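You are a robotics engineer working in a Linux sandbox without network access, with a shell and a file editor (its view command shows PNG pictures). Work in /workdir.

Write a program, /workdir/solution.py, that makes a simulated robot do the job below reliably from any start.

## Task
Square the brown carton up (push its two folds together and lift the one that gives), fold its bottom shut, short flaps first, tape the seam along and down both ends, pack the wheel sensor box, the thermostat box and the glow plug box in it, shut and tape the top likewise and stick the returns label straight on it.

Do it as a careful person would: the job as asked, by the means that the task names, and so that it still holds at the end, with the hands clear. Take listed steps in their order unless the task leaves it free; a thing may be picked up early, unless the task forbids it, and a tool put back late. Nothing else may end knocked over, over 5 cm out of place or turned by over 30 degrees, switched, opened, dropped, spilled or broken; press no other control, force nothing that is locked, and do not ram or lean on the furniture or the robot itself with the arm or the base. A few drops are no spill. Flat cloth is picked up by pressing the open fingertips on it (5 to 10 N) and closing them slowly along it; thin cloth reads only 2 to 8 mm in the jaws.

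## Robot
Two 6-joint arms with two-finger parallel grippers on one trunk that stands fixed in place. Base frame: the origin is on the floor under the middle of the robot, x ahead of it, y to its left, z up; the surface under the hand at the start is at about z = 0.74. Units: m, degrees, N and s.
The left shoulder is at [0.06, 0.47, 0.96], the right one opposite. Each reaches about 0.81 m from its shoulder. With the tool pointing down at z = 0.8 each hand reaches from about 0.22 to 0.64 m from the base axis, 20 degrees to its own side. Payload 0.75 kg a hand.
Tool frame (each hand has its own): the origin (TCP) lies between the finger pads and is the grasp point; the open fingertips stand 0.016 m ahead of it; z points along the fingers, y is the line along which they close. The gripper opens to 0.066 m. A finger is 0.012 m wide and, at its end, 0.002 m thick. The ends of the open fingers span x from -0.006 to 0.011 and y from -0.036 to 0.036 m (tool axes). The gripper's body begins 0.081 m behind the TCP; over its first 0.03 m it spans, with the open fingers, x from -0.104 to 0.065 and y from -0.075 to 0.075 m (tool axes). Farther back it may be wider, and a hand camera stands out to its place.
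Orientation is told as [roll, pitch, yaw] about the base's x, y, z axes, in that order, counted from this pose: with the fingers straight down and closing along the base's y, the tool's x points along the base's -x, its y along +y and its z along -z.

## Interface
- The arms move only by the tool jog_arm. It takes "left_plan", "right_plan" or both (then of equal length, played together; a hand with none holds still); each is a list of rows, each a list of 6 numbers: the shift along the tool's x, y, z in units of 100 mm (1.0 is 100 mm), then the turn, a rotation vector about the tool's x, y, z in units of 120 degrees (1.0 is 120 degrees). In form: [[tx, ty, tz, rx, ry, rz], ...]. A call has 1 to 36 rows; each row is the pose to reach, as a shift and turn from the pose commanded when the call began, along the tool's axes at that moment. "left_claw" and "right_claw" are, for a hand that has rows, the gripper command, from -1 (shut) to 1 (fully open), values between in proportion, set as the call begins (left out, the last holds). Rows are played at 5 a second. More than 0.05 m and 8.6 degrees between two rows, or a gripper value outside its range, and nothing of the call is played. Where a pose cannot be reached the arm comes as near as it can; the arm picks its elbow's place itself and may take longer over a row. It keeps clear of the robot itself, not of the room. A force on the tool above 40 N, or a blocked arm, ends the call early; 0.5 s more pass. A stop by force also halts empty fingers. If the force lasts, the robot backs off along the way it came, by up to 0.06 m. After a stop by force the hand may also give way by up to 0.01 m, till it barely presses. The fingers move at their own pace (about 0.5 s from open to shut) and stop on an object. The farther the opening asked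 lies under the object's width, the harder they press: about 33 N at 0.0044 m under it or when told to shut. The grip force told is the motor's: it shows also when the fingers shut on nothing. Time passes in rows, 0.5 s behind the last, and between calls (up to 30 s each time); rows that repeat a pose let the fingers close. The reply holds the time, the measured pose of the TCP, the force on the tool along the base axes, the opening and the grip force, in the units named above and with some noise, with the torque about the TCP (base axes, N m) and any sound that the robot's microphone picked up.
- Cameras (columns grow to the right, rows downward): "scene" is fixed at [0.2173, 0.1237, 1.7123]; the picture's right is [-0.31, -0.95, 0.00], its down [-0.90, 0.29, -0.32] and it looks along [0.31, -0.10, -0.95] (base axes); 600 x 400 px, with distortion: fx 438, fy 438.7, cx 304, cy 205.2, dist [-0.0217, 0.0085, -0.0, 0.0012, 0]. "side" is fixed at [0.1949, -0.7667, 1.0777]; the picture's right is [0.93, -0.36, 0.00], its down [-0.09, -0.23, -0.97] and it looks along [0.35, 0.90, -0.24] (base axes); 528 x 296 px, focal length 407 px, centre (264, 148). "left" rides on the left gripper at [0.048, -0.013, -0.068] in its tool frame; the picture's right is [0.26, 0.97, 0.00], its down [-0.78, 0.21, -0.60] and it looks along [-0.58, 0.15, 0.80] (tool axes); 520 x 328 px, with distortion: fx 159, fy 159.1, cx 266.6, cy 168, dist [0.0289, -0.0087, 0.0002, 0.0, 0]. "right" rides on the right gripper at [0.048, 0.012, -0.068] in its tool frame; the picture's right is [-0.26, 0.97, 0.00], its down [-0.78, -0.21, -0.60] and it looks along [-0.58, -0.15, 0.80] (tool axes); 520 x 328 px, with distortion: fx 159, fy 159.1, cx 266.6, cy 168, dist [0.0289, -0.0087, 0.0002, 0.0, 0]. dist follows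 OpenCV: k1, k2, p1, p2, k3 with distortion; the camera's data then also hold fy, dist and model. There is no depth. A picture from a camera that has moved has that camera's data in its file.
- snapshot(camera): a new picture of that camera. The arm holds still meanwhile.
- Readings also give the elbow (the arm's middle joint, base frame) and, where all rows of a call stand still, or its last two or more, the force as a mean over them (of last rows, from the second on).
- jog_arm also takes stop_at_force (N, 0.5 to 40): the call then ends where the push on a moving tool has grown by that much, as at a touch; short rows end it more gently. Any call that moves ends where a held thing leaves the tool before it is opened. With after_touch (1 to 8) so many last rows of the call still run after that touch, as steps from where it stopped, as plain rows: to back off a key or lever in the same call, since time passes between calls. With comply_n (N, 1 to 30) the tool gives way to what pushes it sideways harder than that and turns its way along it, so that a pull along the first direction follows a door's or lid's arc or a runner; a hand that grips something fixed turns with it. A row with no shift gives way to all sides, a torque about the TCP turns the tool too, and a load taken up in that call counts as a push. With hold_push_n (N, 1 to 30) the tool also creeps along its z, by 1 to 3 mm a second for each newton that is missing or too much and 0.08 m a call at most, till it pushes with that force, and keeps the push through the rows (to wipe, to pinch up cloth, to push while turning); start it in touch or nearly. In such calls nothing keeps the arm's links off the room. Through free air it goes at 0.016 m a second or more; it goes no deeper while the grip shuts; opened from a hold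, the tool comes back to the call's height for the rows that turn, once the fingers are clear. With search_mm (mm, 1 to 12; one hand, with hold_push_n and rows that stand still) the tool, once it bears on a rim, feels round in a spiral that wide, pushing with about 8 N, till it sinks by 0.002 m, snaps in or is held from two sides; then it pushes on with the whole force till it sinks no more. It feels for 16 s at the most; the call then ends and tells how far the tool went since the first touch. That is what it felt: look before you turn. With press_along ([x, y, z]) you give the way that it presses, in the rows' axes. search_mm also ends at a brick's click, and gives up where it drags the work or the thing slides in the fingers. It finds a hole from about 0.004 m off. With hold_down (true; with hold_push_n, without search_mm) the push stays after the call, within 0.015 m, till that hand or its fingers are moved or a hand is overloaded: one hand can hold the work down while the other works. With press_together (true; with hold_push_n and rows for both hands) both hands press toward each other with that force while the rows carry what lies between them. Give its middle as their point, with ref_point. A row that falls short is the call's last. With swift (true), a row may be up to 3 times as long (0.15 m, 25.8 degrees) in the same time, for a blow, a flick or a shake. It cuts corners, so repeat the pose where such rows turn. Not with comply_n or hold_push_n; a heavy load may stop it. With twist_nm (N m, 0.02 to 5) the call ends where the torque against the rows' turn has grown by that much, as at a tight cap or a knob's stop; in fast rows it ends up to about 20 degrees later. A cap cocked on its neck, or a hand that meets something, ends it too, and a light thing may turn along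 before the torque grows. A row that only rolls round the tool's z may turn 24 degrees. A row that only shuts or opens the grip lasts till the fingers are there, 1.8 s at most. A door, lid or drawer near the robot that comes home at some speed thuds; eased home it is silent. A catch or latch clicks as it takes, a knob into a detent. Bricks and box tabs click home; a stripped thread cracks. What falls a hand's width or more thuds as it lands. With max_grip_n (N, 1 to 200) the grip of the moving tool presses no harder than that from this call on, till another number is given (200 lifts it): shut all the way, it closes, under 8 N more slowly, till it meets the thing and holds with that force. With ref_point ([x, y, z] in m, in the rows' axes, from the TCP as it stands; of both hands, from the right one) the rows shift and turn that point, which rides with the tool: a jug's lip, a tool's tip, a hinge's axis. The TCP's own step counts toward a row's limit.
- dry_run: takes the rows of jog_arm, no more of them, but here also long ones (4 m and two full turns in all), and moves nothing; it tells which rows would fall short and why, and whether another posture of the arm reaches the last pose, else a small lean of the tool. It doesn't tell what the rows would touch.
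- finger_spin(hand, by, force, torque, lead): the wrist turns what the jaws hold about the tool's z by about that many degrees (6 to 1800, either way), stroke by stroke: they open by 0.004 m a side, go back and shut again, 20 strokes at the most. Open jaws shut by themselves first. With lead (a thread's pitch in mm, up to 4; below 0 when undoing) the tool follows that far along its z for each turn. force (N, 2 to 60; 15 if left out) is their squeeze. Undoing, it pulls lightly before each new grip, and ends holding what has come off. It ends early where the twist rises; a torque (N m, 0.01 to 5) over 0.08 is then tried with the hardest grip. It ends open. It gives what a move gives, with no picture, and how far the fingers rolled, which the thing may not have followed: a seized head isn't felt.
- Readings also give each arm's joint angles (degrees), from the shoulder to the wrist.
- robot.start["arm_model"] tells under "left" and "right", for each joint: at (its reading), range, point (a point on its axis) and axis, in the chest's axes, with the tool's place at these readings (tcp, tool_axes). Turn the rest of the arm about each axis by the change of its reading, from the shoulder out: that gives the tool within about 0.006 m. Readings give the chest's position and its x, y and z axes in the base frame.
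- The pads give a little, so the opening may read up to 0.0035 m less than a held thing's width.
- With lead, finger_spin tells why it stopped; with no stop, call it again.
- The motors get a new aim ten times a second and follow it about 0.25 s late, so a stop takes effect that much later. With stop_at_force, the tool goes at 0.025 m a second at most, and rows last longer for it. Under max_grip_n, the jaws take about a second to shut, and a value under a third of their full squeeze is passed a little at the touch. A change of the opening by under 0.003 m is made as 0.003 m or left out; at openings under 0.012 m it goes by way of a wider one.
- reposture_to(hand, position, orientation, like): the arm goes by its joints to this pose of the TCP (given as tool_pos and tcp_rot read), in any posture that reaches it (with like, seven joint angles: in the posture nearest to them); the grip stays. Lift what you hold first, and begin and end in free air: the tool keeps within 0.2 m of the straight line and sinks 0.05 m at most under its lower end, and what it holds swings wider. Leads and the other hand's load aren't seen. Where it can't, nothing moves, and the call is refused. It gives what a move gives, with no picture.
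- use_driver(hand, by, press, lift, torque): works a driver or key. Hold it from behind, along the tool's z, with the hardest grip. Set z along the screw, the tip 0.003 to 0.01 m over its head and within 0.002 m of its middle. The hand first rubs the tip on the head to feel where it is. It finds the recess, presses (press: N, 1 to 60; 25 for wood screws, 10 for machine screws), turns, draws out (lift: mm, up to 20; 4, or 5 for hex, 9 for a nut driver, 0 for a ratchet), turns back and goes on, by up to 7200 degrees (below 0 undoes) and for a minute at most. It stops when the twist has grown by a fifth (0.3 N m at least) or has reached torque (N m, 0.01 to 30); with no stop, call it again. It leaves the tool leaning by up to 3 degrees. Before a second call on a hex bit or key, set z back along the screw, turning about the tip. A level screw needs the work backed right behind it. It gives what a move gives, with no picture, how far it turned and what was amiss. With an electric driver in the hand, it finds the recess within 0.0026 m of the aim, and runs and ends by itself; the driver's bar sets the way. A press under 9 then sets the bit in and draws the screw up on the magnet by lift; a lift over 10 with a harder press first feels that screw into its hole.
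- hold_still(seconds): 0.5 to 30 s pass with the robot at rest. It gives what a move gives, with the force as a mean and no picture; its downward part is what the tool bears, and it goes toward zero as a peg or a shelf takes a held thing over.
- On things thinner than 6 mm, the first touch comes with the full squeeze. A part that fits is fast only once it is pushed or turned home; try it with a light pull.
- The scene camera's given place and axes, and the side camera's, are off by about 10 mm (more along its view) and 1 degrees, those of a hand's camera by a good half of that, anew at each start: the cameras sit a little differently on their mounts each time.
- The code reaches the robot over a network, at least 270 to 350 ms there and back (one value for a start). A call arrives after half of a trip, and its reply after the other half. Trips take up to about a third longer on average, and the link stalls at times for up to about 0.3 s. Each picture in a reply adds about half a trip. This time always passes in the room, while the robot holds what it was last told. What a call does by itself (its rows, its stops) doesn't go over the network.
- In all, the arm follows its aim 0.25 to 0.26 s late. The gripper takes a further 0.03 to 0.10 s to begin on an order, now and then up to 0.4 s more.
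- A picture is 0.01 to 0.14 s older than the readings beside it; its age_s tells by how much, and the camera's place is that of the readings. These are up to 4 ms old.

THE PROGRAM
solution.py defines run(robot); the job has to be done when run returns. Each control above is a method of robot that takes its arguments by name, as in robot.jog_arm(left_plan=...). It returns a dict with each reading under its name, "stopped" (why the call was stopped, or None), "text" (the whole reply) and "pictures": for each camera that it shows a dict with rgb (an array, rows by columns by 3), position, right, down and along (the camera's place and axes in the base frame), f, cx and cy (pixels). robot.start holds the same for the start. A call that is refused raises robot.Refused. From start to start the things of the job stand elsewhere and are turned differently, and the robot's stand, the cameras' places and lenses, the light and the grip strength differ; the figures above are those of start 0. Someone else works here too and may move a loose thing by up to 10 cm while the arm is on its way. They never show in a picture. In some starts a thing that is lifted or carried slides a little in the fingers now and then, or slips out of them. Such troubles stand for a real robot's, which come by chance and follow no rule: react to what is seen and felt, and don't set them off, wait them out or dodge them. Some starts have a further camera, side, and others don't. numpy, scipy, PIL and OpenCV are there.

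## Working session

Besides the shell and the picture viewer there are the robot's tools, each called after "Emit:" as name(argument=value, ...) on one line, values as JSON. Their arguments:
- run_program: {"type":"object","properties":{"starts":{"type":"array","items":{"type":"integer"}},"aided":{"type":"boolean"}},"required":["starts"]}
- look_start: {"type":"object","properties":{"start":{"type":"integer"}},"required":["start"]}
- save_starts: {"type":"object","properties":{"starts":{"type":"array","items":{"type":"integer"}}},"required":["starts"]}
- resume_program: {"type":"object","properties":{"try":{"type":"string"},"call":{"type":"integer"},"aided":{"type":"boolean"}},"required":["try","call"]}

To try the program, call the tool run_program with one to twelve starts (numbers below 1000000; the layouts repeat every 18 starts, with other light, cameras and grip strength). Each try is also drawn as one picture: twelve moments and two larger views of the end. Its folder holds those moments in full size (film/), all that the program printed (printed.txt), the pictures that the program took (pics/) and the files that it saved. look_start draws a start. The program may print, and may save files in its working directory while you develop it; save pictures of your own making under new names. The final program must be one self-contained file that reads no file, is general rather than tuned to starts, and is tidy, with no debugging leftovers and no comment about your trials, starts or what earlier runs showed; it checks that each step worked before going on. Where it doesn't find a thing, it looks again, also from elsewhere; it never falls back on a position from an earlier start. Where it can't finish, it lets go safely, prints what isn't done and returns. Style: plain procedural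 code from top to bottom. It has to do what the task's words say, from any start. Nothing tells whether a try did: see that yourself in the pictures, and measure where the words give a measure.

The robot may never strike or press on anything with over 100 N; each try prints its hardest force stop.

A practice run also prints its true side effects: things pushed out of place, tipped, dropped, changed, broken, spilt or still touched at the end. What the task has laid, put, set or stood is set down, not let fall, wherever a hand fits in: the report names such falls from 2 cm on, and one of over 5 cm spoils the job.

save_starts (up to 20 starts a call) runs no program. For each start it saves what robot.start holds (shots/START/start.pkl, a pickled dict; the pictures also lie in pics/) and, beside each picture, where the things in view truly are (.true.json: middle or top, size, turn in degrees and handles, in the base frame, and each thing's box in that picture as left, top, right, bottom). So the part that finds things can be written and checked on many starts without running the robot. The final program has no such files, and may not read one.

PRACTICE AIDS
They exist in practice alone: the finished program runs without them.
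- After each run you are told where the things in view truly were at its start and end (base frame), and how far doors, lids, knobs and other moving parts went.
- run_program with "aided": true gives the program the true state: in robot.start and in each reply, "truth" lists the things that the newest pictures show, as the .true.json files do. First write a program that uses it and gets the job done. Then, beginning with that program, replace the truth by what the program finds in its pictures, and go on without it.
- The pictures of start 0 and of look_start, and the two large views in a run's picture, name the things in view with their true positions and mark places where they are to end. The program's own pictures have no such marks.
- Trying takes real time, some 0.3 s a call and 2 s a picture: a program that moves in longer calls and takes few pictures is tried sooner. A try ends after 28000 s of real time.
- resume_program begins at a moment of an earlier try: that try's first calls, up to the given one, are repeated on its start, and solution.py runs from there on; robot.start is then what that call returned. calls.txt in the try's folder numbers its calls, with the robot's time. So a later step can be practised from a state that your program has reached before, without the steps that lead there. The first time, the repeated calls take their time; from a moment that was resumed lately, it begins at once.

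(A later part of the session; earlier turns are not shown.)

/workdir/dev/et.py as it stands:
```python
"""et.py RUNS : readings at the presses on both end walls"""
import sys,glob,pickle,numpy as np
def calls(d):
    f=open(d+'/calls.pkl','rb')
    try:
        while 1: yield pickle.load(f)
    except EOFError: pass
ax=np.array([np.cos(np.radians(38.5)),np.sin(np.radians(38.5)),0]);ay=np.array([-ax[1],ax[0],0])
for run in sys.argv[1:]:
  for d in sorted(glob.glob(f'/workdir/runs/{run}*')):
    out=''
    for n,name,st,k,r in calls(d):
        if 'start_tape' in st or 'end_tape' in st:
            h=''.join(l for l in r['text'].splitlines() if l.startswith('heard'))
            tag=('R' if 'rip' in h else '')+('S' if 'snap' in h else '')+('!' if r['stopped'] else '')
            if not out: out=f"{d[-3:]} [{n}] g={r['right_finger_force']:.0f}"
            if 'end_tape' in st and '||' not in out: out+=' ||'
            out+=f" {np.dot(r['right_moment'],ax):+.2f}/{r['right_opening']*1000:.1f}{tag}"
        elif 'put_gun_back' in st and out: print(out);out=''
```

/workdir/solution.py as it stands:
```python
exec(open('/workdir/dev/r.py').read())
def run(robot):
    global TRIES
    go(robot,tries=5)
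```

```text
truly, at the end (base frame, m): brown carton middle [0.498, 0.002, 0.792], turned -50.0 degrees; wheel sensor box middle [0.393, -0.093, 0.765], turned -49.0 degrees; brown carton inside top [0.432, -0.055, 0.748], turned -50.0 degrees; thermostat box middle [0.471, -0.021, 0.765], turned 131.0 degrees; glow plug box middle [0.431, -0.057, 0.761], turned 130.0 degrees; returns label middle [0.401, -0.088, 0.845], turned -140.0 degrees; label feeder middle [0.431, -0.33, 0.777], turned -90.0 degrees; brown carton back wall middle [0.37, -0.116, 0.792], turned to 92.1 degrees (shut 90.0, open 0.0); brown carton back top flap middle [0.403, -0.088, 0.843], turned to 90.2 degrees (shut 90.0, open 0.0)
truly, parts that move: brown carton left bottom flap turns from 90 (shut) to 0 (open) degrees: 0 at the start, -0.3 to 153.1 on the way, 89.7 at the end; brown carton back bottom flap turns from 90 (shut) to 0 (open) degrees: 0 at the start, -0.6 to 90.3 on the way, 90 at the end; brown carton front bottom flap turns from 90 (shut) to 0 (open) degrees: 0 at the start, -4 to 90.3 on the way, 90 at the end; brown carton left wall turns from 90 (shut) to 0 (open) degrees: 2 at the start, 2 to 135 on the way, 87.9 at the end; brown carton back wall turns from 90 (shut) to 0 (open) degrees: 178 at the start, 45 to 178 on the way, 92.1 at the end; brown carton left top flap turns from 90 (shut) to 0 (open) degrees: 0 at the start, -0.8 to 152.5 on the way, 92.8 at the end; brown carton front top flap turns from 90 (shut) to 0 (open) degrees: 0 at the start, -0.3 to 90.3 on the way, 90.2 at the end; brown carton back top flap turns from 90 (shut) to 0 (open) degrees: 0 at the start, -3.3 to 90.3 on the way, 90.2 at the end
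[503] The carton is packed, taped and labelled.

start 321: the program ran to its end; ended at 1353 s after 507 calls; force stops 0; side effects: none; picture: runs/130_start321/film.png
truly, at the start (base frame, m): brown carton middle [0.48, 0.065, 0.742], turned -90.0 degrees; wheel sensor box middle [0.404, 0.362, 0.758], turned 173.0 degrees; brown carton inside top [0.435, 0.065, 0.828], turned -90.0 degrees; thermostat box middle [0.462, 0.237, 0.76], turned 87.0 degrees; glow plug box middle [0.627, 0.277, 0.754], turned -83.0 degrees; returns label middle [0.405, -0.33, 0.815], turned -90.0 degrees; brown carton back bottom flap middle [0.386, -0.105, 0.752], turned to 0.0 degrees (shut 90.0, open 0.0); brown carton back wall middle [0.48, -0.105, 0.752], turned to 178.0 degrees (shut 90.0, open 0.0); brown carton front bottom flap middle [0.386, 0.065, 0.742], turned to 0.0 degrees (shut 90.0, open 0.0); brown carton left bottom flap middle [0.39, 0.1, 0.749], turned to 0.0 degrees (shut 90.0, open 0.0); brown carton left wall middle [0.48, 0.1, 0.749], turned to 2.0 degrees (shut 90.0, open 0.0); brown carton left top flap middle [0.57, 0.1, 0.749], turned to 0.0 degrees (shut 90.0, open 0.0); brown carton back top flap middle [0.574, -0.105, 0.752], turned to 0.0 degrees (shut 90.0, open 0.0); brown carton right top flap middle [0.57, -0.14, 0.745], turned to -0.0 degrees (shut 90.0, open 0.0); label feeder middle [0.431, -0.33, 0.777], turned -90.0 degrees; brown carton front top flap middle [0.574, 0.065, 0.742], turned to 0.0 degrees (shut 90.0, open 0.0)
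truly, at the end (base frame, m): brown carton middle [0.501, 0.001, 0.792], turned -54.0 degrees; wheel sensor box middle [0.388, -0.085, 0.765], turned 128.0 degrees; brown carton inside top [0.431, -0.051, 0.748], turned -54.0 degrees; thermostat box middle [0.472, -0.019, 0.765], turned -52.0 degrees; glow plug box middle [0.43, -0.053, 0.761], turned -54.0 degrees; returns label middle [0.398, -0.083, 0.845], turned -143.0 degrees; label feeder middle [0.431, -0.33, 0.777], turned -90.0 degrees; brown carton back wall middle [0.364, -0.106, 0.792], turned to 91.7 degrees (shut 90.0, open 0.0)
truly, parts that move: brown carton back bottom flap turns from 90 (shut) to 0 (open) degrees: 0 at the start, 0 to 90.3 on the way, 90 at the end; brown carton back wall turns from 90 (shut) to 0 (open) degrees: 178 at the start, 45.5 to 178 on the way, 91.7 at the end; brown carton front bottom flap turns from 90 (shut) to 0 (open) degrees: 0 at the start, 0 to 90.4 on the way, 90 at the end; brown carton left bottom flap turns from 90 (shut) to 0 (open) degrees: 0 at the start, -0.6 to 152.4 on the way, 89.7 at the end; brown carton left wall turns from 90 (shut) to 0 (open) degrees: 2 at the start, 2 to 134.5 on the way, 88.3 at the end; brown carton left top flap turns from 90 (shut) to 0 (open) degrees: 0 at the start, -0.3 to 152.3 on the way, 92.6 at the end; brown carton back top flap turns from 90 (shut) to 0 (open) degrees: 0 at the start, -3 to 90.3 on the way, 90.2 at the end; brown carton right top flap turns from 90 (shut) to 0 (open) degrees: -0 at the start, -0.7 to 146.1 on the way, 89.9 at the end
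[507] The carton is packed, taped and labelled.

start 322: the program ran to its end; ended at 1327 s after 485 calls; force stops 0; side effects: none; picture: runs/130_start322/film.png
truly, at the start (base frame, m): wheel sensor box middle [0.377, 0.229, 0.758], turned 0.0 degrees; brown carton inside top [0.435, 0.065, 0.828], turned -90.0 degrees; thermostat box middle [0.437, 0.324, 0.76], turned -152.0 degrees; glow plug box middle [0.59, 0.281, 0.754], turned -174.0 degrees; returns label middle [0.405, -0.33, 0.815], turned -90.0 degrees; brown carton back bottom flap middle [0.386, -0.105, 0.752], turned to 0.0 degrees (shut 90.0, open 0.0); brown carton right bottom flap middle [0.39, -0.14, 0.745], turned to -0.0 degrees (shut 90.0, open 0.0); brown carton left bottom flap middle [0.39, 0.1, 0.749], turned to 0.0 degrees (shut 90.0, open 0.0); brown carton back wall middle [0.48, -0.105, 0.752], turned to 178.0 degrees (shut 90.0, open 0.0); brown carton front bottom flap middle [0.386, 0.065, 0.742], turned to 0.0 degrees (shut 90.0, open 0.0); brown carton left wall middle [0.48, 0.1, 0.749], turned to 2.0 degrees (shut 90.0, open 0.0); brown carton back top flap middle [0.574, -0.105, 0.752], turned to 0.0 degrees (shut 90.0, open 0.0); brown carton left top flap middle [0.57, 0.1, 0.749], turned to 0.0 degrees (shut 90.0, open 0.0); label feeder middle [0.431, -0.33, 0.777], turned -90.0 degrees; brown carton front top flap middle [0.574, 0.065, 0.742], turned to 0.0 degrees (shut 90.0, open 0.0)
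truly, at the end (base frame, m): brown carton middle [0.498, 0.009, 0.792], turned -51.0 degrees; wheel sensor box middle [0.391, -0.084, 0.765], turned -51.0 degrees; brown carton inside top [0.431, -0.046, 0.748], turned -51.0 degrees; thermostat box middle [0.477, -0.018, 0.765], turned 128.0 degrees; glow plug box middle [0.432, -0.049, 0.761], turned 129.0 degrees; returns label middle [0.401, -0.075, 0.845], turned -141.0 degrees; label feeder middle [0.431, -0.33, 0.777], turned -90.0 degrees; brown carton back wall middle [0.367, -0.105, 0.792], turned to 92.1 degrees (shut 90.0, open 0.0)
truly, parts that move: brown carton back bottom flap turns from 90 (shut) to 0 (open) degrees: 0 at the start, -1 to 90.3 on the way, 90 at the end; brown carton right bottom flap turns from 90 (shut) to 0 (open) degrees: -0 at the start, -0.8 to 146.5 on the way, 89.7 at the end; brown carton left bottom flap turns from 90 (shut) to 0 (open) degrees: 0 at the start, -0.6 to 152.7 on the way, 89.7 at the end; brown carton back wall turns from 90 (shut) to 0 (open) degrees: 178 at the start, 45 to 178 on the way, 92.1 at the end; brown carton front bottom flap turns from 90 (shut) to 0 (open) degrees: 0 at the start, -2.5 to 90.3 on the way, 90 at the end; brown carton left wall turns from 90 (shut) to 0 (open) degrees: 2 at the start, 2 to 135 on the way, 87.9 at the end; brown carton back top flap turns from 90 (shut) to 0 (open) degrees: 0 at the start, -3.6 to 90.3 on the way, 90.3 at the end; brown carton left top flap turns from 90 (shut) to 0 (open) degrees: 0 at the start, -1.3 to 151 on the way, 91.9 at the end
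[485] The carton is packed, taped and labelled.

start 323: the program ran to its end; ended at 1451 s after 539 calls; force stops 0; side effects: none; picture: runs/130_start323/film.png
truly, at the start (base frame, m): brown carton middle [0.48, 0.065, 0.742], turned -90.0 degrees; wheel sensor box middle [0.37, 0.302, 0.758], turned 10.0 degrees; brown carton inside top [0.435, 0.065, 0.828], turned -90.0 degrees; thermostat box middle [0.47, 0.275, 0.76], turned -96.0 degrees; glow plug box middle [0.594, 0.353, 0.754], turned 111.0 degrees; returns label middle [0.405, -0.33, 0.815], turned -90.0 degrees; brown carton back bottom flap middle [0.386, -0.105, 0.752], turned to 0.0 degrees (shut 90.0, open 0.0); brown carton right bottom flap middle [0.39, -0.14, 0.745], turned to -0.0 degrees (shut 90.0, open 0.0); brown carton front bottom flap middle [0.386, 0.065, 0.742], turned to 0.0 degrees (shut 90.0, open 0.0); brown carton left bottom flap middle [0.39, 0.1, 0.749], turned to 0.0 degrees (shut 90.0, open 0.0); brown carton back wall middle [0.48, -0.105, 0.752], turned to 178.0 degrees (shut 90.0, open 0.0); brown carton left wall middle [0.48, 0.1, 0.749], turned to 2.0 degrees (shut 90.0, open 0.0); brown carton back top flap middle [0.574, -0.105, 0.752], turned to 0.0 degrees (shut 90.0, open 0.0); label feeder middle [0.431, -0.33, 0.777], turned -90.0 degrees; brown carton left top flap middle [0.57, 0.1, 0.749], turned to 0.0 degrees (shut 90.0, open 0.0); brown carton front top flap middle [0.574, 0.065, 0.742], turned to 0.0 degrees (shut 90.0, open 0.0)
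truly, at the end (base frame, m): brown carton middle [0.495, -0.002, 0.792], turned -52.0 degrees; wheel sensor box middle [0.383, -0.089, 0.765], turned -51.0 degrees; brown carton inside top [0.426, -0.055, 0.748], turned -52.0 degrees; thermostat box middle [0.466, -0.021, 0.765], turned 129.0 degrees; glow plug box middle [0.426, -0.058, 0.761], turned 128.0 degrees; returns label middle [0.395, -0.083, 0.845], turned -143.0 degrees; label feeder middle [0.431, -0.33, 0.777], turned -90.0 degrees; brown carton back wall middle [0.362, -0.113, 0.792], turned to 92.2 degrees (shut 90.0, open 0.0); brown carton back top flap middle [0.396, -0.086, 0.843], turned to 90.2 degrees (shut 90.0, open 0.0)
truly, parts that move: brown carton back bottom flap turns from 90 (shut) to 0 (open) degrees: 0 at the start, 0 to 90.3 on the way, 90 at the end; brown carton right bottom flap turns from 90 (shut) to 0 (open) degrees: -0 at the start, -0 to 147.6 on the way, 89.7 at the end; brown carton front bottom flap turns from 90 (shut) to 0 (open) degrees: 0 at the start, -0.5 to 90.3 on the way, 90 at the end; brown carton left bottom flap turns from 90 (shut) to 0 (open) degrees: 0 at the start, -0.6 to 146.6 on the way, 89.7 at the end; brown carton back wall turns from 90 (shut) to 0 (open) degrees: 178 at the start, 45 to 178 on the way, 92.2 at the end; brown carton left wall turns from 90 (shut) to 0 (open) degrees: 2 at the start, 2 to 135 on the way, 87.8 at the end; brown carton back top flap turns from 90 (shut) to 0 (open) degrees: 0 at the start, -2.9 to 90.3 on the way, 90.2 at the end; brown carton left top flap turns from 90 (shut) to 0 (open) degrees: 0 at the start, -0.6 to 145.1 on the way, 89.9 at the end
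[55] Trouble while finding the things: the cameras do not agree on where the things are.
[539] The carton is packed, taped and labelled.

start 324: the program ran to its end; ended at 1291 s after 483 calls; force stops 0; side effects: none; picture: runs/130_start324/film.png
truly, at the start (base frame, m): brown carton middle [0.48, 0.065, 0.742], turned -90.0 degrees; wheel sensor box middle [0.374, 0.247, 0.758], turned -177.0 degrees; brown carton inside top [0.435, 0.065, 0.828], turned -90.0 degrees; thermostat box middle [0.511, 0.342, 0.76], turned -53.0 degrees; glow plug box middle [0.623, 0.282, 0.754], turned 59.0 degrees; returns label middle [0.405, -0.33, 0.815], turned -90.0 degrees; brown carton back bottom flap middle [0.386, -0.105, 0.752], turned to 0.0 degrees (shut 90.0, open 0.0); brown carton right bottom flap middle [0.39, -0.14, 0.745], turned to -0.0 degrees (shut 90.0, open 0.0); brown carton back wall middle [0.48, -0.105, 0.752], turned to 178.0 degrees (shut 90.0, open 0.0); brown carton front bottom flap middle [0.386, 0.065, 0.742], turned to 0.0 degrees (shut 90.0, open 0.0); brown carton left bottom flap middle [0.39, 0.1, 0.749], turned to 0.0 degrees (shut 90.0, open 0.0); brown carton left wall middle [0.48, 0.1, 0.749], turned to 2.0 degrees (shut 90.0, open 0.0); brown carton back top flap middle [0.574, -0.105, 0.752], turned to 0.0 degrees (shut 90.0, open 0.0); brown carton right top flap middle [0.57, -0.14, 0.745], turned to -0.0 degrees (shut 90.0, open 0.0); brown carton left top flap middle [0.57, 0.1, 0.749], turned to 0.0 degrees (shut 90.0, open 0.0); brown carton front top flap middle [0.574, 0.065, 0.742], turned to 0.0 degrees (shut 90.0, open 0.0)
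truly, at the end (base frame, m): brown carton middle [0.514, 0.003, 0.792], turned -54.0 degrees; wheel sensor box middle [0.398, -0.086, 0.765], turned 126.0 degrees; brown carton inside top [0.444, -0.049, 0.748], turned -54.0 degrees; thermostat box middle [0.489, -0.013, 0.765], turned -54.0 degrees; glow plug box middle [0.445, -0.053, 0.761], turned -53.0 degrees; returns label middle [0.412, -0.075, 0.845], turned -142.0 degrees; label feeder middle [0.431, -0.33, 0.777], turned -90.0 degrees; brown carton back wall middle [0.378, -0.106, 0.792], turned to 92.2 degrees (shut 90.0, open 0.0); red tape gun middle [0.621, -0.428, 0.769], turned -99.0 degrees
truly, parts that move: brown carton back bottom flap turns from 90 (shut) to 0 (open) degrees: 0 at the start, -0.4 to 90.3 on the way, 90 at the end; brown carton right bottom flap turns from 90 (shut) to 0 (open) degrees: -0 at the start, -0.7 to 147.2 on the way, 89.7 at the end; brown carton back wall turns from 90 (shut) to 0 (open) degrees: 178 at the start, 45.7 to 178 on the way, 92.2 at the end; brown carton front bottom flap turns from 90 (shut) to 0 (open) degrees: 0 at the start, 0 to 90.3 on the way, 90 at the end; brown carton left bottom flap turns from 90 (shut) to 0 (open) degrees: 0 at the start, -0.2 to 153.1 on the way, 89.7 at the end; brown carton left wall turns from 90 (shut) to 0 (open) degrees: 2 at the start, 2 to 134.3 on the way, 87.8 at the end; brown carton back top flap turns from 90 (shut) to 0 (open) degrees: 0 at the start, -2.6 to 90.3 on the way, 90.2 at the end; brown carton right top flap turns from 90 (shut) to 0 (open) degrees: -0 at the start, -0 to 146.8 on the way, 90 at the end
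[483] The carton is packed, taped and labelled.

start 325: the program ran to its end; ended at 1367 s after 520 calls; force stops 0; side effects: none; picture: runs/130_start325/film.png
truly, at the start (base frame, m): brown carton middle [0.48, 0.065, 0.742], turned -90.0 degrees; wheel sensor box middle [0.369, 0.326, 0.758], turned -115.0 degrees; brown carton inside top [0.435, 0.065, 0.828], turned -90.0 degrees; thermostat box middle [0.508, 0.246, 0.76], turned 143.0 degrees; glow plug box middle [0.58, 0.343, 0.754], turned -174.0 degrees; returns label middle [0.405, -0.33, 0.815], turned -90.0 degrees; brown carton back bottom flap middle [0.386, -0.105, 0.752], turned to 0.0 degrees (shut 90.0, open 0.0); brown carton right bottom flap middle [0.39, -0.14, 0.745], turned to -0.0 degrees (shut 90.0, open 0.0); brown carton back wall middle [0.48, -0.105, 0.752], turned to 178.0 degrees (shut 90.0, open 0.0); brown carton front bottom flap middle [0.386, 0.065, 0.742], turned to 0.0 degrees (shut 90.0, open 0.0); brown carton left bottom flap middle [0.39, 0.1, 0.749], turned to 0.0 degrees (shut 90.0, open 0.0); brown carton left wall middle [0.48, 0.1, 0.749], turned to 2.0 degrees (shut 90.0, open 0.0); brown carton back top flap middle [0.574, -0.105, 0.752], turned to 0.0 degrees (shut 90.0, open 0.0); brown carton right top flap middle [0.57, -0.14, 0.745], turned to -0.0 degrees (shut 90.0, open 0.0); brown carton front top flap middle [0.574, 0.065, 0.742], turned to 0.0 degrees (shut 90.0, open 0.0); brown carton left top flap middle [0.57, 0.1, 0.749], turned to 0.0 degrees (shut 90.0, open 0.0)
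truly, at the end (base frame, m): brown carton middle [0.505, 0.01, 0.792], turned -47.0 degrees; returns label middle [0.413, -0.08, 0.845], turned -139.0 degrees; label feeder middle [0.431, -0.33, 0.777], turned -90.0 degrees; brown carton back wall middle [0.382, -0.112, 0.792], turned to 92.2 degrees (shut 90.0, open 0.0); red tape gun middle [0.622, -0.421, 0.769], turned -99.0 degrees; brown carton back top flap middle [0.414, -0.082, 0.843], turned to 90.2 degrees (shut 90.0, open 0.0)
truly, parts that move: brown carton back bottom flap turns from 90 (shut) to 0 (open) degrees: 0 at the start, 0 to 90.3 on the way, 90 at the end; brown carton right bottom flap turns from 90 (shut) to 0 (open) degrees: -0 at the start, -0.8 to 147.4 on the way, 89.7 at the end; brown carton back wall turns from 90 (shut) to 0 (open) degrees: 178 at the start, 45 to 178 on the way, 92.2 at the end; brown carton front bottom flap turns from 90 (shut) to 0 (open) degrees: 0 at the start, 0 to 90.4 on the way, 90 at the end; brown carton left bottom flap turns from 90 (shut) to 0 (open) degrees: 0 at the start, -0.8 to 151.3 on the way, 89.7 at the end; brown carton left wall turns from 90 (shut) to 0 (open) degrees: 2 at the start, 2 to 135 on the way, 87.8 at the end; brown carton back top flap turns from 90 (shut) to 0 (open) degrees: 0 at the start, -3.5 to 90.3 on the way, 90.2 at the end; brown carton right top flap turns from 90 (shut) to 0 (open) degrees: -0 at the start, -0 to 146.9 on the way, 90 at the end
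[274] Trouble while packing the wheel sensor box: stopped in row 4 (left hand): the held thing left the tool; the commanded pose is now 
[520] The carton is packed, taped and labelled.

start 326: the program ran to its end; ended at 1440 s after 536 calls; force stops 0; side effects: none; picture: runs/130_start326/film.png
truly, at the start (base frame, m): brown carton middle [0.48, 0.065, 0.742], turned -90.0 degrees; wheel sensor box middle [0.355, 0.306, 0.758], turned 128.0 degrees; brown carton inside top [0.435, 0.065, 0.828], turned -90.0 degrees; thermostat box middle [0.467, 0.246, 0.76], turned 22.0 degrees; glow plug box middle [0.65, 0.334, 0.754], turned 60.0 degrees; returns label middle [0.405, -0.33, 0.815], turned -90.0 degrees; brown carton back bottom flap middle [0.386, -0.105, 0.752], turned to 0.0 degrees (shut 90.0, open 0.0); brown carton front bottom flap middle [0.386, 0.065, 0.742], turned to 0.0 degrees (shut 90.0, open 0.0); brown carton back wall middle [0.48, -0.105, 0.752], turned to 178.0 degrees (shut 90.0, open 0.0); brown carton left bottom flap middle [0.39, 0.1, 0.749], turned to 0.0 degrees (shut 90.0, open 0.0); brown carton left wall middle [0.48, 0.1, 0.749], turned to 2.0 degrees (shut 90.0, open 0.0); brown carton back top flap middle [0.574, -0.105, 0.752], turned to 0.0 degrees (shut 90.0, open 0.0); brown carton right top flap middle [0.57, -0.14, 0.745], turned to -0.0 degrees (shut 90.0, open 0.0); brown carton front top flap middle [0.574, 0.065, 0.742], turned to 0.0 degrees (shut 90.0, open 0.0); brown carton left top flap middle [0.57, 0.1, 0.749], turned to 0.0 degrees (shut 90.0, open 0.0); label feeder middle [0.431, -0.33, 0.777], turned -90.0 degrees
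truly, at the end (base frame, m): brown carton middle [0.504, 0.001, 0.792], turned -50.0 degrees; wheel sensor box middle [0.398, -0.093, 0.765], turned 132.0 degrees; brown carton inside top [0.437, -0.055, 0.748], turned -50.0 degrees; thermostat box middle [0.477, -0.02, 0.765], turned -51.0 degrees; glow plug box middle [0.436, -0.056, 0.761], turned -50.0 degrees; returns label middle [0.406, -0.087, 0.845], turned -140.0 degrees; label feeder middle [0.431, -0.33, 0.777], turned -90.0 degrees; brown carton back wall middle [0.375, -0.115, 0.792], turned to 92.1 degrees (shut 90.0, open 0.0); brown carton back top flap middle [0.408, -0.087, 0.843], turned to 90.2 degrees (shut 90.0, open 0.0); red tape gun middle [0.618, -0.415, 0.769], turned -97.0 degrees
truly, parts that move: brown carton back bottom flap turns from 90 (shut) to 0 (open) degrees: 0 at the start, -1.4 to 90.3 on the way, 90 at the end; brown carton front bottom flap turns from 90 (shut) to 0 (open) degrees: 0 at the start, -1.5 to 90.3 on the way, 90 at the end; brown carton back wall turns from 90 (shut) to 0 (open) degrees: 178 at the start, 45.4 to 178 on the way, 92.1 at the end; brown carton left bottom flap turns from 90 (shut) to 0 (open) degrees: 0 at the start, -1.4 to 152.4 on the way, 89.7 at the end; brown carton left wall turns from 90 (shut) to 0 (open) degrees: 2 at the start, 2 to 134.6 on the way, 87.9 at the end; brown carton back top flap turns from 90 (shut) to 0 (open) degrees: 0 at the start, -3.1 to 90.3 on the way, 90.2 at the end; brown carton right top flap turns from 90 (shut) to 0 (open) degrees: -0 at the start, -0.2 to 146.8 on the way, 89.9 at the end; brown carton front top flap turns from 90 (shut) to 0 (open) degrees: 0 at the start, -1.3 to 90.3 on the way,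 90.2 at the end
[536] The carton is packed, taped and labelled.

start 327: the program ran to its end; ended at 1422 s after 513 calls; force stops 0; side effects: none; picture: runs/130_start327/film.png
truly, at the start (base frame, m): brown carton middle [0.342, 0.123, 0.742], turned -70.0 degrees; wheel sensor box middle [0.54, 0.288, 0.758], turned -61.0 degrees; brown carton inside top [0.3, 0.108, 0.828], turned -70.0 degrees; thermostat box middle [0.281, 0.35, 0.76], turned -110.0 degrees; glow plug box middle [0.496, 0.391, 0.754], turned 172.0 degrees; returns label middle [0.279, -0.364, 0.815], turned -80.0 degrees; brown carton back bottom flap middle [0.311, -0.068, 0.752], turned to 0.0 degrees (shut 90.0, open 0.0); brown carton front bottom flap middle [0.254, 0.092, 0.742], turned to 0.0 degrees (shut 90.0, open 0.0); brown carton left bottom flap middle [0.246, 0.126, 0.749], turned to 0.0 degrees (shut 90.0, open 0.0); brown carton back wall middle [0.399, -0.037, 0.752], turned to 178.0 degrees (shut 90.0, open 0.0); brown carton right bottom flap middle [0.326, -0.1, 0.745], turned to -0.0 degrees (shut 90.0, open 0.0); brown carton left wall middle [0.33, 0.156, 0.749], turned to 2.0 degrees (shut 90.0, open 0.0); brown carton right wall middle [0.411, -0.07, 0.745], turned to 2.0 degrees (shut 90.0, open 0.0); brown carton left top flap middle [0.415, 0.186, 0.749], turned to 0.0 degrees (shut 90.0, open 0.0); brown carton back top flap middle [0.488, -0.006, 0.752], turned to 0.0 degrees (shut 90.0, open 0.0); brown carton front top flap middle [0.431, 0.154, 0.742], turned to 0.0 degrees (shut 90.0, open 0.0)
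truly, at the end (base frame, m): brown carton middle [0.502, -0.004, 0.792], turned -52.0 degrees; wheel sensor box middle [0.391, -0.093, 0.765], turned -52.0 degrees; brown carton inside top [0.434, -0.058, 0.748], turned -52.0 degrees; thermostat box middle [0.476, -0.024, 0.765], turned 129.0 degrees; glow plug box middle [0.434, -0.062, 0.761], turned 126.0 degrees; returns label middle [0.401, -0.09, 0.845], turned -143.0 degrees; label feeder middle [0.304, -0.359, 0.777], turned -80.0 degrees; red tape gun middle [0.583, -0.441, 0.769], turned -98.0 degrees; brown carton back wall middle [0.369, -0.116, 0.792], turned to 91.8 degrees (shut 90.0, open 0.0); brown carton back top flap middle [0.403, -0.089, 0.843], turned to 90.2 degrees (shut 90.0, open 0.0)
truly, parts that move: brown carton back bottom flap turns from 90 (shut) to 0 (open) degrees: 0 at the start, 0 to 90.3 on the way, 90 at the end; brown carton front bottom flap turns from 90 (shut) to 0 (open) degrees: 0 at the start, 0 to 90.3 on the way, 90 at the end; brown carton left bottom flap turns from 90 (shut) to 0 (open) degrees: 0 at the start, -0.8 to 152.6 on the way, 89.7 at the end; brown carton back wall turns from 90 (shut) to 0 (open) degrees: 178 at the start, 45 to 178 on the way, 91.8 at the end; brown carton right bottom flap turns from 90 (shut) to 0 (open) degrees: -0 at the start, -0.5 to 146.9 on the way, 89.7 at the end; brown carton left wall turns from 90 (shut) to 0 (open) degrees: 2 at the start, 2 to 135 on the way, 88.2 at the end; brown carton right wall turns from 90 (shut) to 0 (open) degrees: 2 at the start, 2 to 135 on the way, 88.2 at the end; brown carton left top flap turns from 90 (shut) to 0 (open) degrees: 0 at the start, -0.6 to 147.5 on the way, 89.9 at the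 end
[513] The carton is packed, taped and labelled.

start 328: the program ran to its end; ended at 1419 s after 516 calls; force stops 0; side effects: none; picture: runs/130_start328/film.png
truly, at the start (base frame, m): brown carton middle [0.48, 0.065, 0.742], turned -90.0 degrees; wheel sensor box middle [0.359, 0.312, 0.758], turned -43.0 degrees; brown carton inside top [0.435, 0.065, 0.828], turned -90.0 degrees; thermostat box middle [0.645, 0.322, 0.76], turned -175.0 degrees; glow plug box middle [0.538, 0.305, 0.754], turned 118.0 degrees; returns label middle [0.405, -0.33, 0.815], turned -90.0 degrees; brown carton back bottom flap middle [0.386, -0.105, 0.752], turned to 0.0 degrees (shut 90.0, open 0.0); brown carton back wall middle [0.48, -0.105, 0.752], turned to 178.0 degrees (shut 90.0, open 0.0); brown carton front bottom flap middle [0.386, 0.065, 0.742], turned to 0.0 degrees (shut 90.0, open 0.0); brown carton left bottom flap middle [0.39, 0.1, 0.749], turned to 0.0 degrees (shut 90.0, open 0.0); label feeder middle [0.431, -0.33, 0.777], turned -90.0 degrees; brown carton back top flap middle [0.574, -0.105, 0.752], turned to 0.0 degrees (shut 90.0, open 0.0); brown carton right top flap middle [0.57, -0.14, 0.745], turned to -0.0 degrees (shut 90.0, open 0.0); brown carton left wall middle [0.48, 0.1, 0.749], turned to 2.0 degrees (shut 90.0, open 0.0); brown carton left top flap middle [0.57, 0.1, 0.749], turned to 0.0 degrees (shut 90.0, open 0.0); brown carton front top flap middle [0.574, 0.065, 0.742], turned to 0.0 degrees (shut 90.0, open 0.0)
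truly, at the end (base frame, m): brown carton middle [0.496, 0.006, 0.792], turned -51.0 degrees; wheel sensor box middle [0.388, -0.087, 0.765], turned -51.0 degrees; brown carton inside top [0.429, -0.049, 0.748], turned -51.0 degrees; thermostat box middle [0.47, -0.015, 0.765], turned 130.0 degrees; glow plug box middle [0.428, -0.052, 0.761], turned 128.0 degrees; returns label middle [0.398, -0.08, 0.845], turned -140.0 degrees; label feeder middle [0.431, -0.33, 0.777], turned -90.0 degrees; brown carton back wall middle [0.366, -0.109, 0.792], turned to 92.1 degrees (shut 90.0, open 0.0); red tape gun middle [0.618, -0.434, 0.769], turned -98.0 degrees; brown carton back top flap middle [0.399, -0.082, 0.843], turned to 90.2 degrees (shut 90.0, open 0.0)
truly, parts that move: brown carton back bottom flap turns from 90 (shut) to 0 (open) degrees: 0 at the start, -0.7 to 90.3 on the way, 90 at the end; brown carton back wall turns from 90 (shut) to 0 (open) degrees: 178 at the start, 45 to 178 on the way, 92.1 at the end; brown carton front bottom flap turns from 90 (shut) to 0 (open) degrees: 0 at the start, -0.3 to 90.3 on the way, 90 at the end; brown carton left bottom flap turns from 90 (shut) to 0 (open) degrees: 0 at the start, -0.9 to 153.4 on the way, 89.7 at the end; brown carton back top flap turns from 90 (shut) to 0 (open) degrees: 0 at the start, -3.1 to 90.3 on the way, 90.2 at the end; brown carton right top flap turns from 90 (shut) to 0 (open) degrees: -0 at the start, -1.5 to 146.9 on the way, 89.9 at the end; brown carton left wall turns from 90 (shut) to 0 (open) degrees: 2 at the start, 2 to 135 on the way, 87.9 at the end; brown carton left top flap turns from 90 (shut) to 0 (open) degrees: 0 at the start, -1.9 to 146.2 on the way, 89.9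 at the end
[516] The carton is packed, taped and labelled.
```

```bash
cd /workdir && ls && ls dev && cat dev/build.sh && python3 dev/et.py 130 2>&1 | tail -60
```

```text
__pycache__
dev
old
pics
runs
shots
solution.py
src
start0
v
__pycache__
boxes.py
build.sh
camfit.py
cl.py
e1.py
e_block.py
e_end.py
e_flaps.py
e_flip.py
e_fork.py
e_gundown.py
e_hold.py
e_label.py
e_label2.py
e_pack.py
e_pin.py
e_roll.py
e_short.py
e_square.py
e_squeeze.py
e_squeeze2.py
e_tape.py
e_top.py
e_turn.py
e_wall.py
e_yaw.py
ed.py
end.py
et.py
et2.py
h.py
ins.py
joff.py
layouts.pkl
lg.sh
lib.py
lih.py
load.py
mk.sh
mock.py
mont.py
pin.py
pm.py
putin.py
r.py
red.py
solution_119.py
solution_127.py
stub.sh
sv.py
t_carton.py
t_design.py
t_dims.py
t_dry.py
t_find.py
t_kin.py
t_layouts.py
t_leaf.py
t_sag.py
tails.py
tl.py
tq.py
wall2.py
wall3.py
win.py
#!/bin/bash
# concatenate src into solution.py
cd /workdir; python3 - <<'PY'
import glob
open('solution.py','w').write('\n\n\n'.join(open(f).read().strip('\n') for f in sorted(glob.glob('src/*.py')))+'\n')
PY
python3 -m py_compile solution.py && wc -l solution.py
268 [161] g=28 +0.05/21.8 -0.87/24.7R || +0.26/21.8 +0.32/21.8 +0.87/24.2R +0.66/24.2 +0.69/24.2 +0.65/24.2S +0.20/23.7 +0.14/22.9
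268 [421] g=28 +0.04/21.8 -0.97/25.0R || +0.28/21.8 +0.29/21.8 +0.90/23.4R +0.87/23.4 +0.89/23.7 +0.99/23.7 +1.04/23.9S +0.23/23.7 +0.18/22.9
321 [185] g=26 +0.01/21.8 -0.82/25.6R || +0.33/21.7 +0.29/21.7 +0.77/25.1R +0.73/25.1 +0.74/25.1 +0.79/25.1S +0.23/23.9 +0.13/23.1
321 [426] g=26 +0.02/21.8 -0.89/25.5R || +0.22/21.8 +0.32/21.8 +0.84/24.8R +0.78/24.9R +0.88/24.9 +0.98/24.9S +0.30/23.7 +0.21/22.8
322 [164] g=27 +0.04/22.0 -0.91/25.2R || +0.24/22.0 +0.31/22.0 +0.72/24.4R +0.60/24.4 +0.69/24.4 +0.78/24.4 +0.81/24.4S +0.23/24.4 +0.18/23.5
322 [404] g=27 +0.05/22.0 -0.97/24.9R || +0.27/22.0 +0.27/22.0 +0.93/24.4R +0.73/24.4R +0.91/24.4 +1.03/24.4S +0.18/24.4 +0.17/23.5
323 [217] g=32 +0.04/21.8 -0.85/23.5R || +0.28/21.8 +0.33/21.8 +0.78/22.4R +0.68/22.4R +0.87/22.4 +0.83/22.4 +0.94/22.8S +0.24/22.4 +0.23/22.1
323 [457] g=32 +0.05/21.8 -0.88/23.8R || +0.28/21.8 +0.33/21.8 +0.74/23.5R +0.79/23.5 +0.87/23.5 +0.92/23.5 +0.94/23.8S +0.26/22.1 +0.16/22.1
324 [164] g=25 +0.02/21.9 -0.85/26.4R || +0.30/21.8 +0.34/21.8 +0.87/25.8R +0.73/26.0 +0.64/26.0 +0.87/26.0S +0.14/23.5 +0.16/22.6
324 [403] g=24 +0.03/21.9 -0.81/25.8R || +0.32/21.8 +0.33/21.8 +0.85/25.7R +0.76/25.7RS +0.89/25.7 +0.77/25.7S +0.15/23.5 +0.17/22.8
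325 [163] g=33 +0.01/21.8 -1.01/23.5R || +0.30/21.8 +0.36/21.8 +0.82/22.6R +0.60/22.6 +0.73/22.6 +0.83/22.6 +0.97/22.6S +0.21/22.6 +0.19/22.6
325 [438] g=33 +0.00/21.8 -0.99/23.3RS || +0.24/21.8 +0.31/21.8 +0.81/22.4R +0.84/22.4 +0.98/22.4 +0.98/22.4R +0.98/22.4S +0.21/22.4 +0.18/22.4
326 [186] g=26 +0.02/21.8 -0.95/25.6R || +0.29/21.8 +0.36/21.8 +0.78/24.4R +0.48/24.4 +0.67/24.4 +0.83/24.4 +0.85/24.6S +0.24/24.0 +0.21/23.6
326 [455] g=26 +0.01/21.8 -0.88/25.6R || +0.29/21.6 +0.29/21.6 +0.81/24.6R +0.58/24.8 +0.76/24.8 +0.78/24.8 +0.68/24.8S +0.18/24.2 +0.17/23.6
327 [164] g=31 +0.04/21.6 -0.91/24.2R || +0.38/21.6 +0.29/21.6 +0.70/23.4R +0.61/23.4 +0.62/23.4 +0.75/23.4 +0.87/23.4S +0.12/23.4 +0.23/22.9
327 [432] g=31 +0.04/21.8 -0.93/23.9R || +0.27/21.8 +0.30/21.8 +0.77/23.4R +0.68/23.4R +0.78/23.4 +0.99/23.7R +0.92/23.7S +0.19/23.4 +0.21/22.9
328 [164] g=25 +0.09/21.8 -0.80/26.3R || +0.31/21.7 +0.30/21.7 +0.89/25.6R +0.71/25.6 +0.72/25.6 +0.88/25.6S +0.24/23.8 +0.20/22.8
328 [435] g=25 +0.03/21.8 -0.89/26.2R || +0.30/21.7 +0.30/21.7 +0.72/25.7R +0.69/25.8 +0.81/25.8 +0.90/25.8S +0.20/23.8 +0.15/22.8
400 [166] g=25 +0.07/21.8 -0.83/25.6R || +0.32/21.8 +0.29/21.8 +0.80/26.2R +0.88/26.2 +0.93/26.2S +0.24/24.6 +0.18/23.4
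400 [416] g=25 +0.03/21.8 -0.84/25.6R || +0.28/21.8 +0.32/21.8 +0.82/25.9R +0.80/25.9RS +0.88/25.9 +0.83/25.9S +0.21/24.0 +0.19/23.4
401 [161] g=23 +0.06/21.8 -0.76/26.7R || +0.31/21.8 +0.31/21.8 +0.68/25.8R +0.67/25.8 +0.82/25.8 +0.85/25.8 +0.88/25.8S +0.25/24.4 +0.23/23.7
401 [426] g=23 +0.04/21.8 -0.85/26.5R || +0.27/21.8 +0.33/21.8 +0.95/25.3R +0.70/25.5R +0.78/25.5 +0.85/25.5 +0.99/25.6S +0.22/24.1 +0.15/23.2
403 [163] g=33 +0.01/21.8 -0.92/23.9R || +0.24/21.8 +0.25/21.8 +0.74/23.2R +0.61/23.2 +0.75/23.2 +0.81/23.2S +0.17/22.7 +0.21/22.0
403 [445] g=33 -0.01/21.8 -0.87/23.9R || +0.28/21.7 +0.34/21.7 +0.83/23.7R +0.75/23.7RS +0.86/23.7 +0.95/23.8S +0.25/23.0 +0.18/22.3
```

```bash
cd /workdir && python3 dev/tails.py 130 2>&1 | tail -30; cat dev/tails.py | head -60
```

```text
"""rectified end walls and top at each tape check"""
exec(open('/workdir/dev/h.py').read())
import re
def rect(v,f,n):
    m,a=level_frame(things['carton'].state);return sample(np.float32(v.rgb),project(v,m+f(*np.meshgrid(np.linspace(-.06,.06,100),np.linspace(0,1,n)))@a.T))
I=[]
for pat in sys.argv[1:]:
  for d in sorted(glob.glob(f'/workdir/runs/{pat}*')):
    for n,t in re.findall(r'\[(\d+)\] tape (.*)',open(d+'/log.txt').read()):
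        n=int(n);l=load(f'{d}/s{n-1:03d}_left.png');r=load(f'{d}/s{n:03d}_right.png',True);sc=load(f'{d}/s{n-2:03d}_scene.png');polish([sc,l,r],'carton');C=[]
        for v,s in((l,1),(r,-1)):
            im=rect(v,lambda x,k:np.dstack([x,0*x+s*(END+.002),LID-k*.1]),84);C.append((im*150/np.median(im[...,0])).clip(0,255))
        im=np.uint8(np.vstack(C))[:,:,::-1].copy();cv2.putText(im,d.split('start')[1]+f' {n}',(2,80),0,.4,(255,255,255),1);im[84]=0;im[:,0]=0;I.append(im)
sheet(I,12)
```

View /workdir/v/a.png

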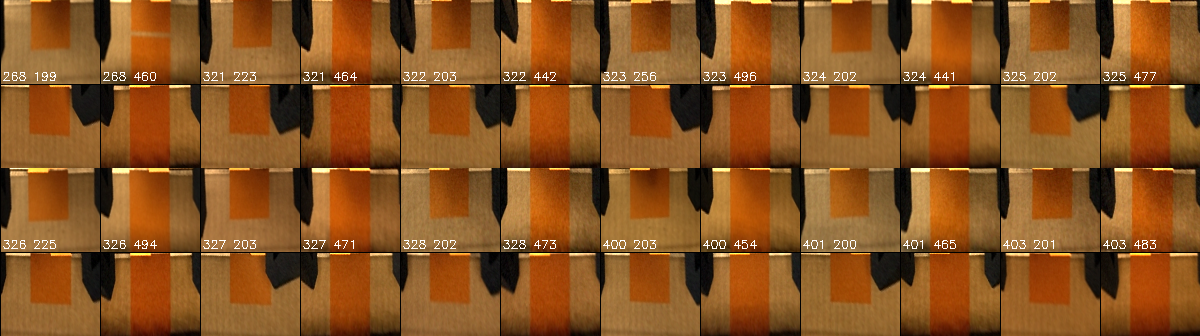

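```bash
cd /workdir && dev/build.sh && cp solution.py dev/solution_131.py
```

```text
1983 solution.py
```

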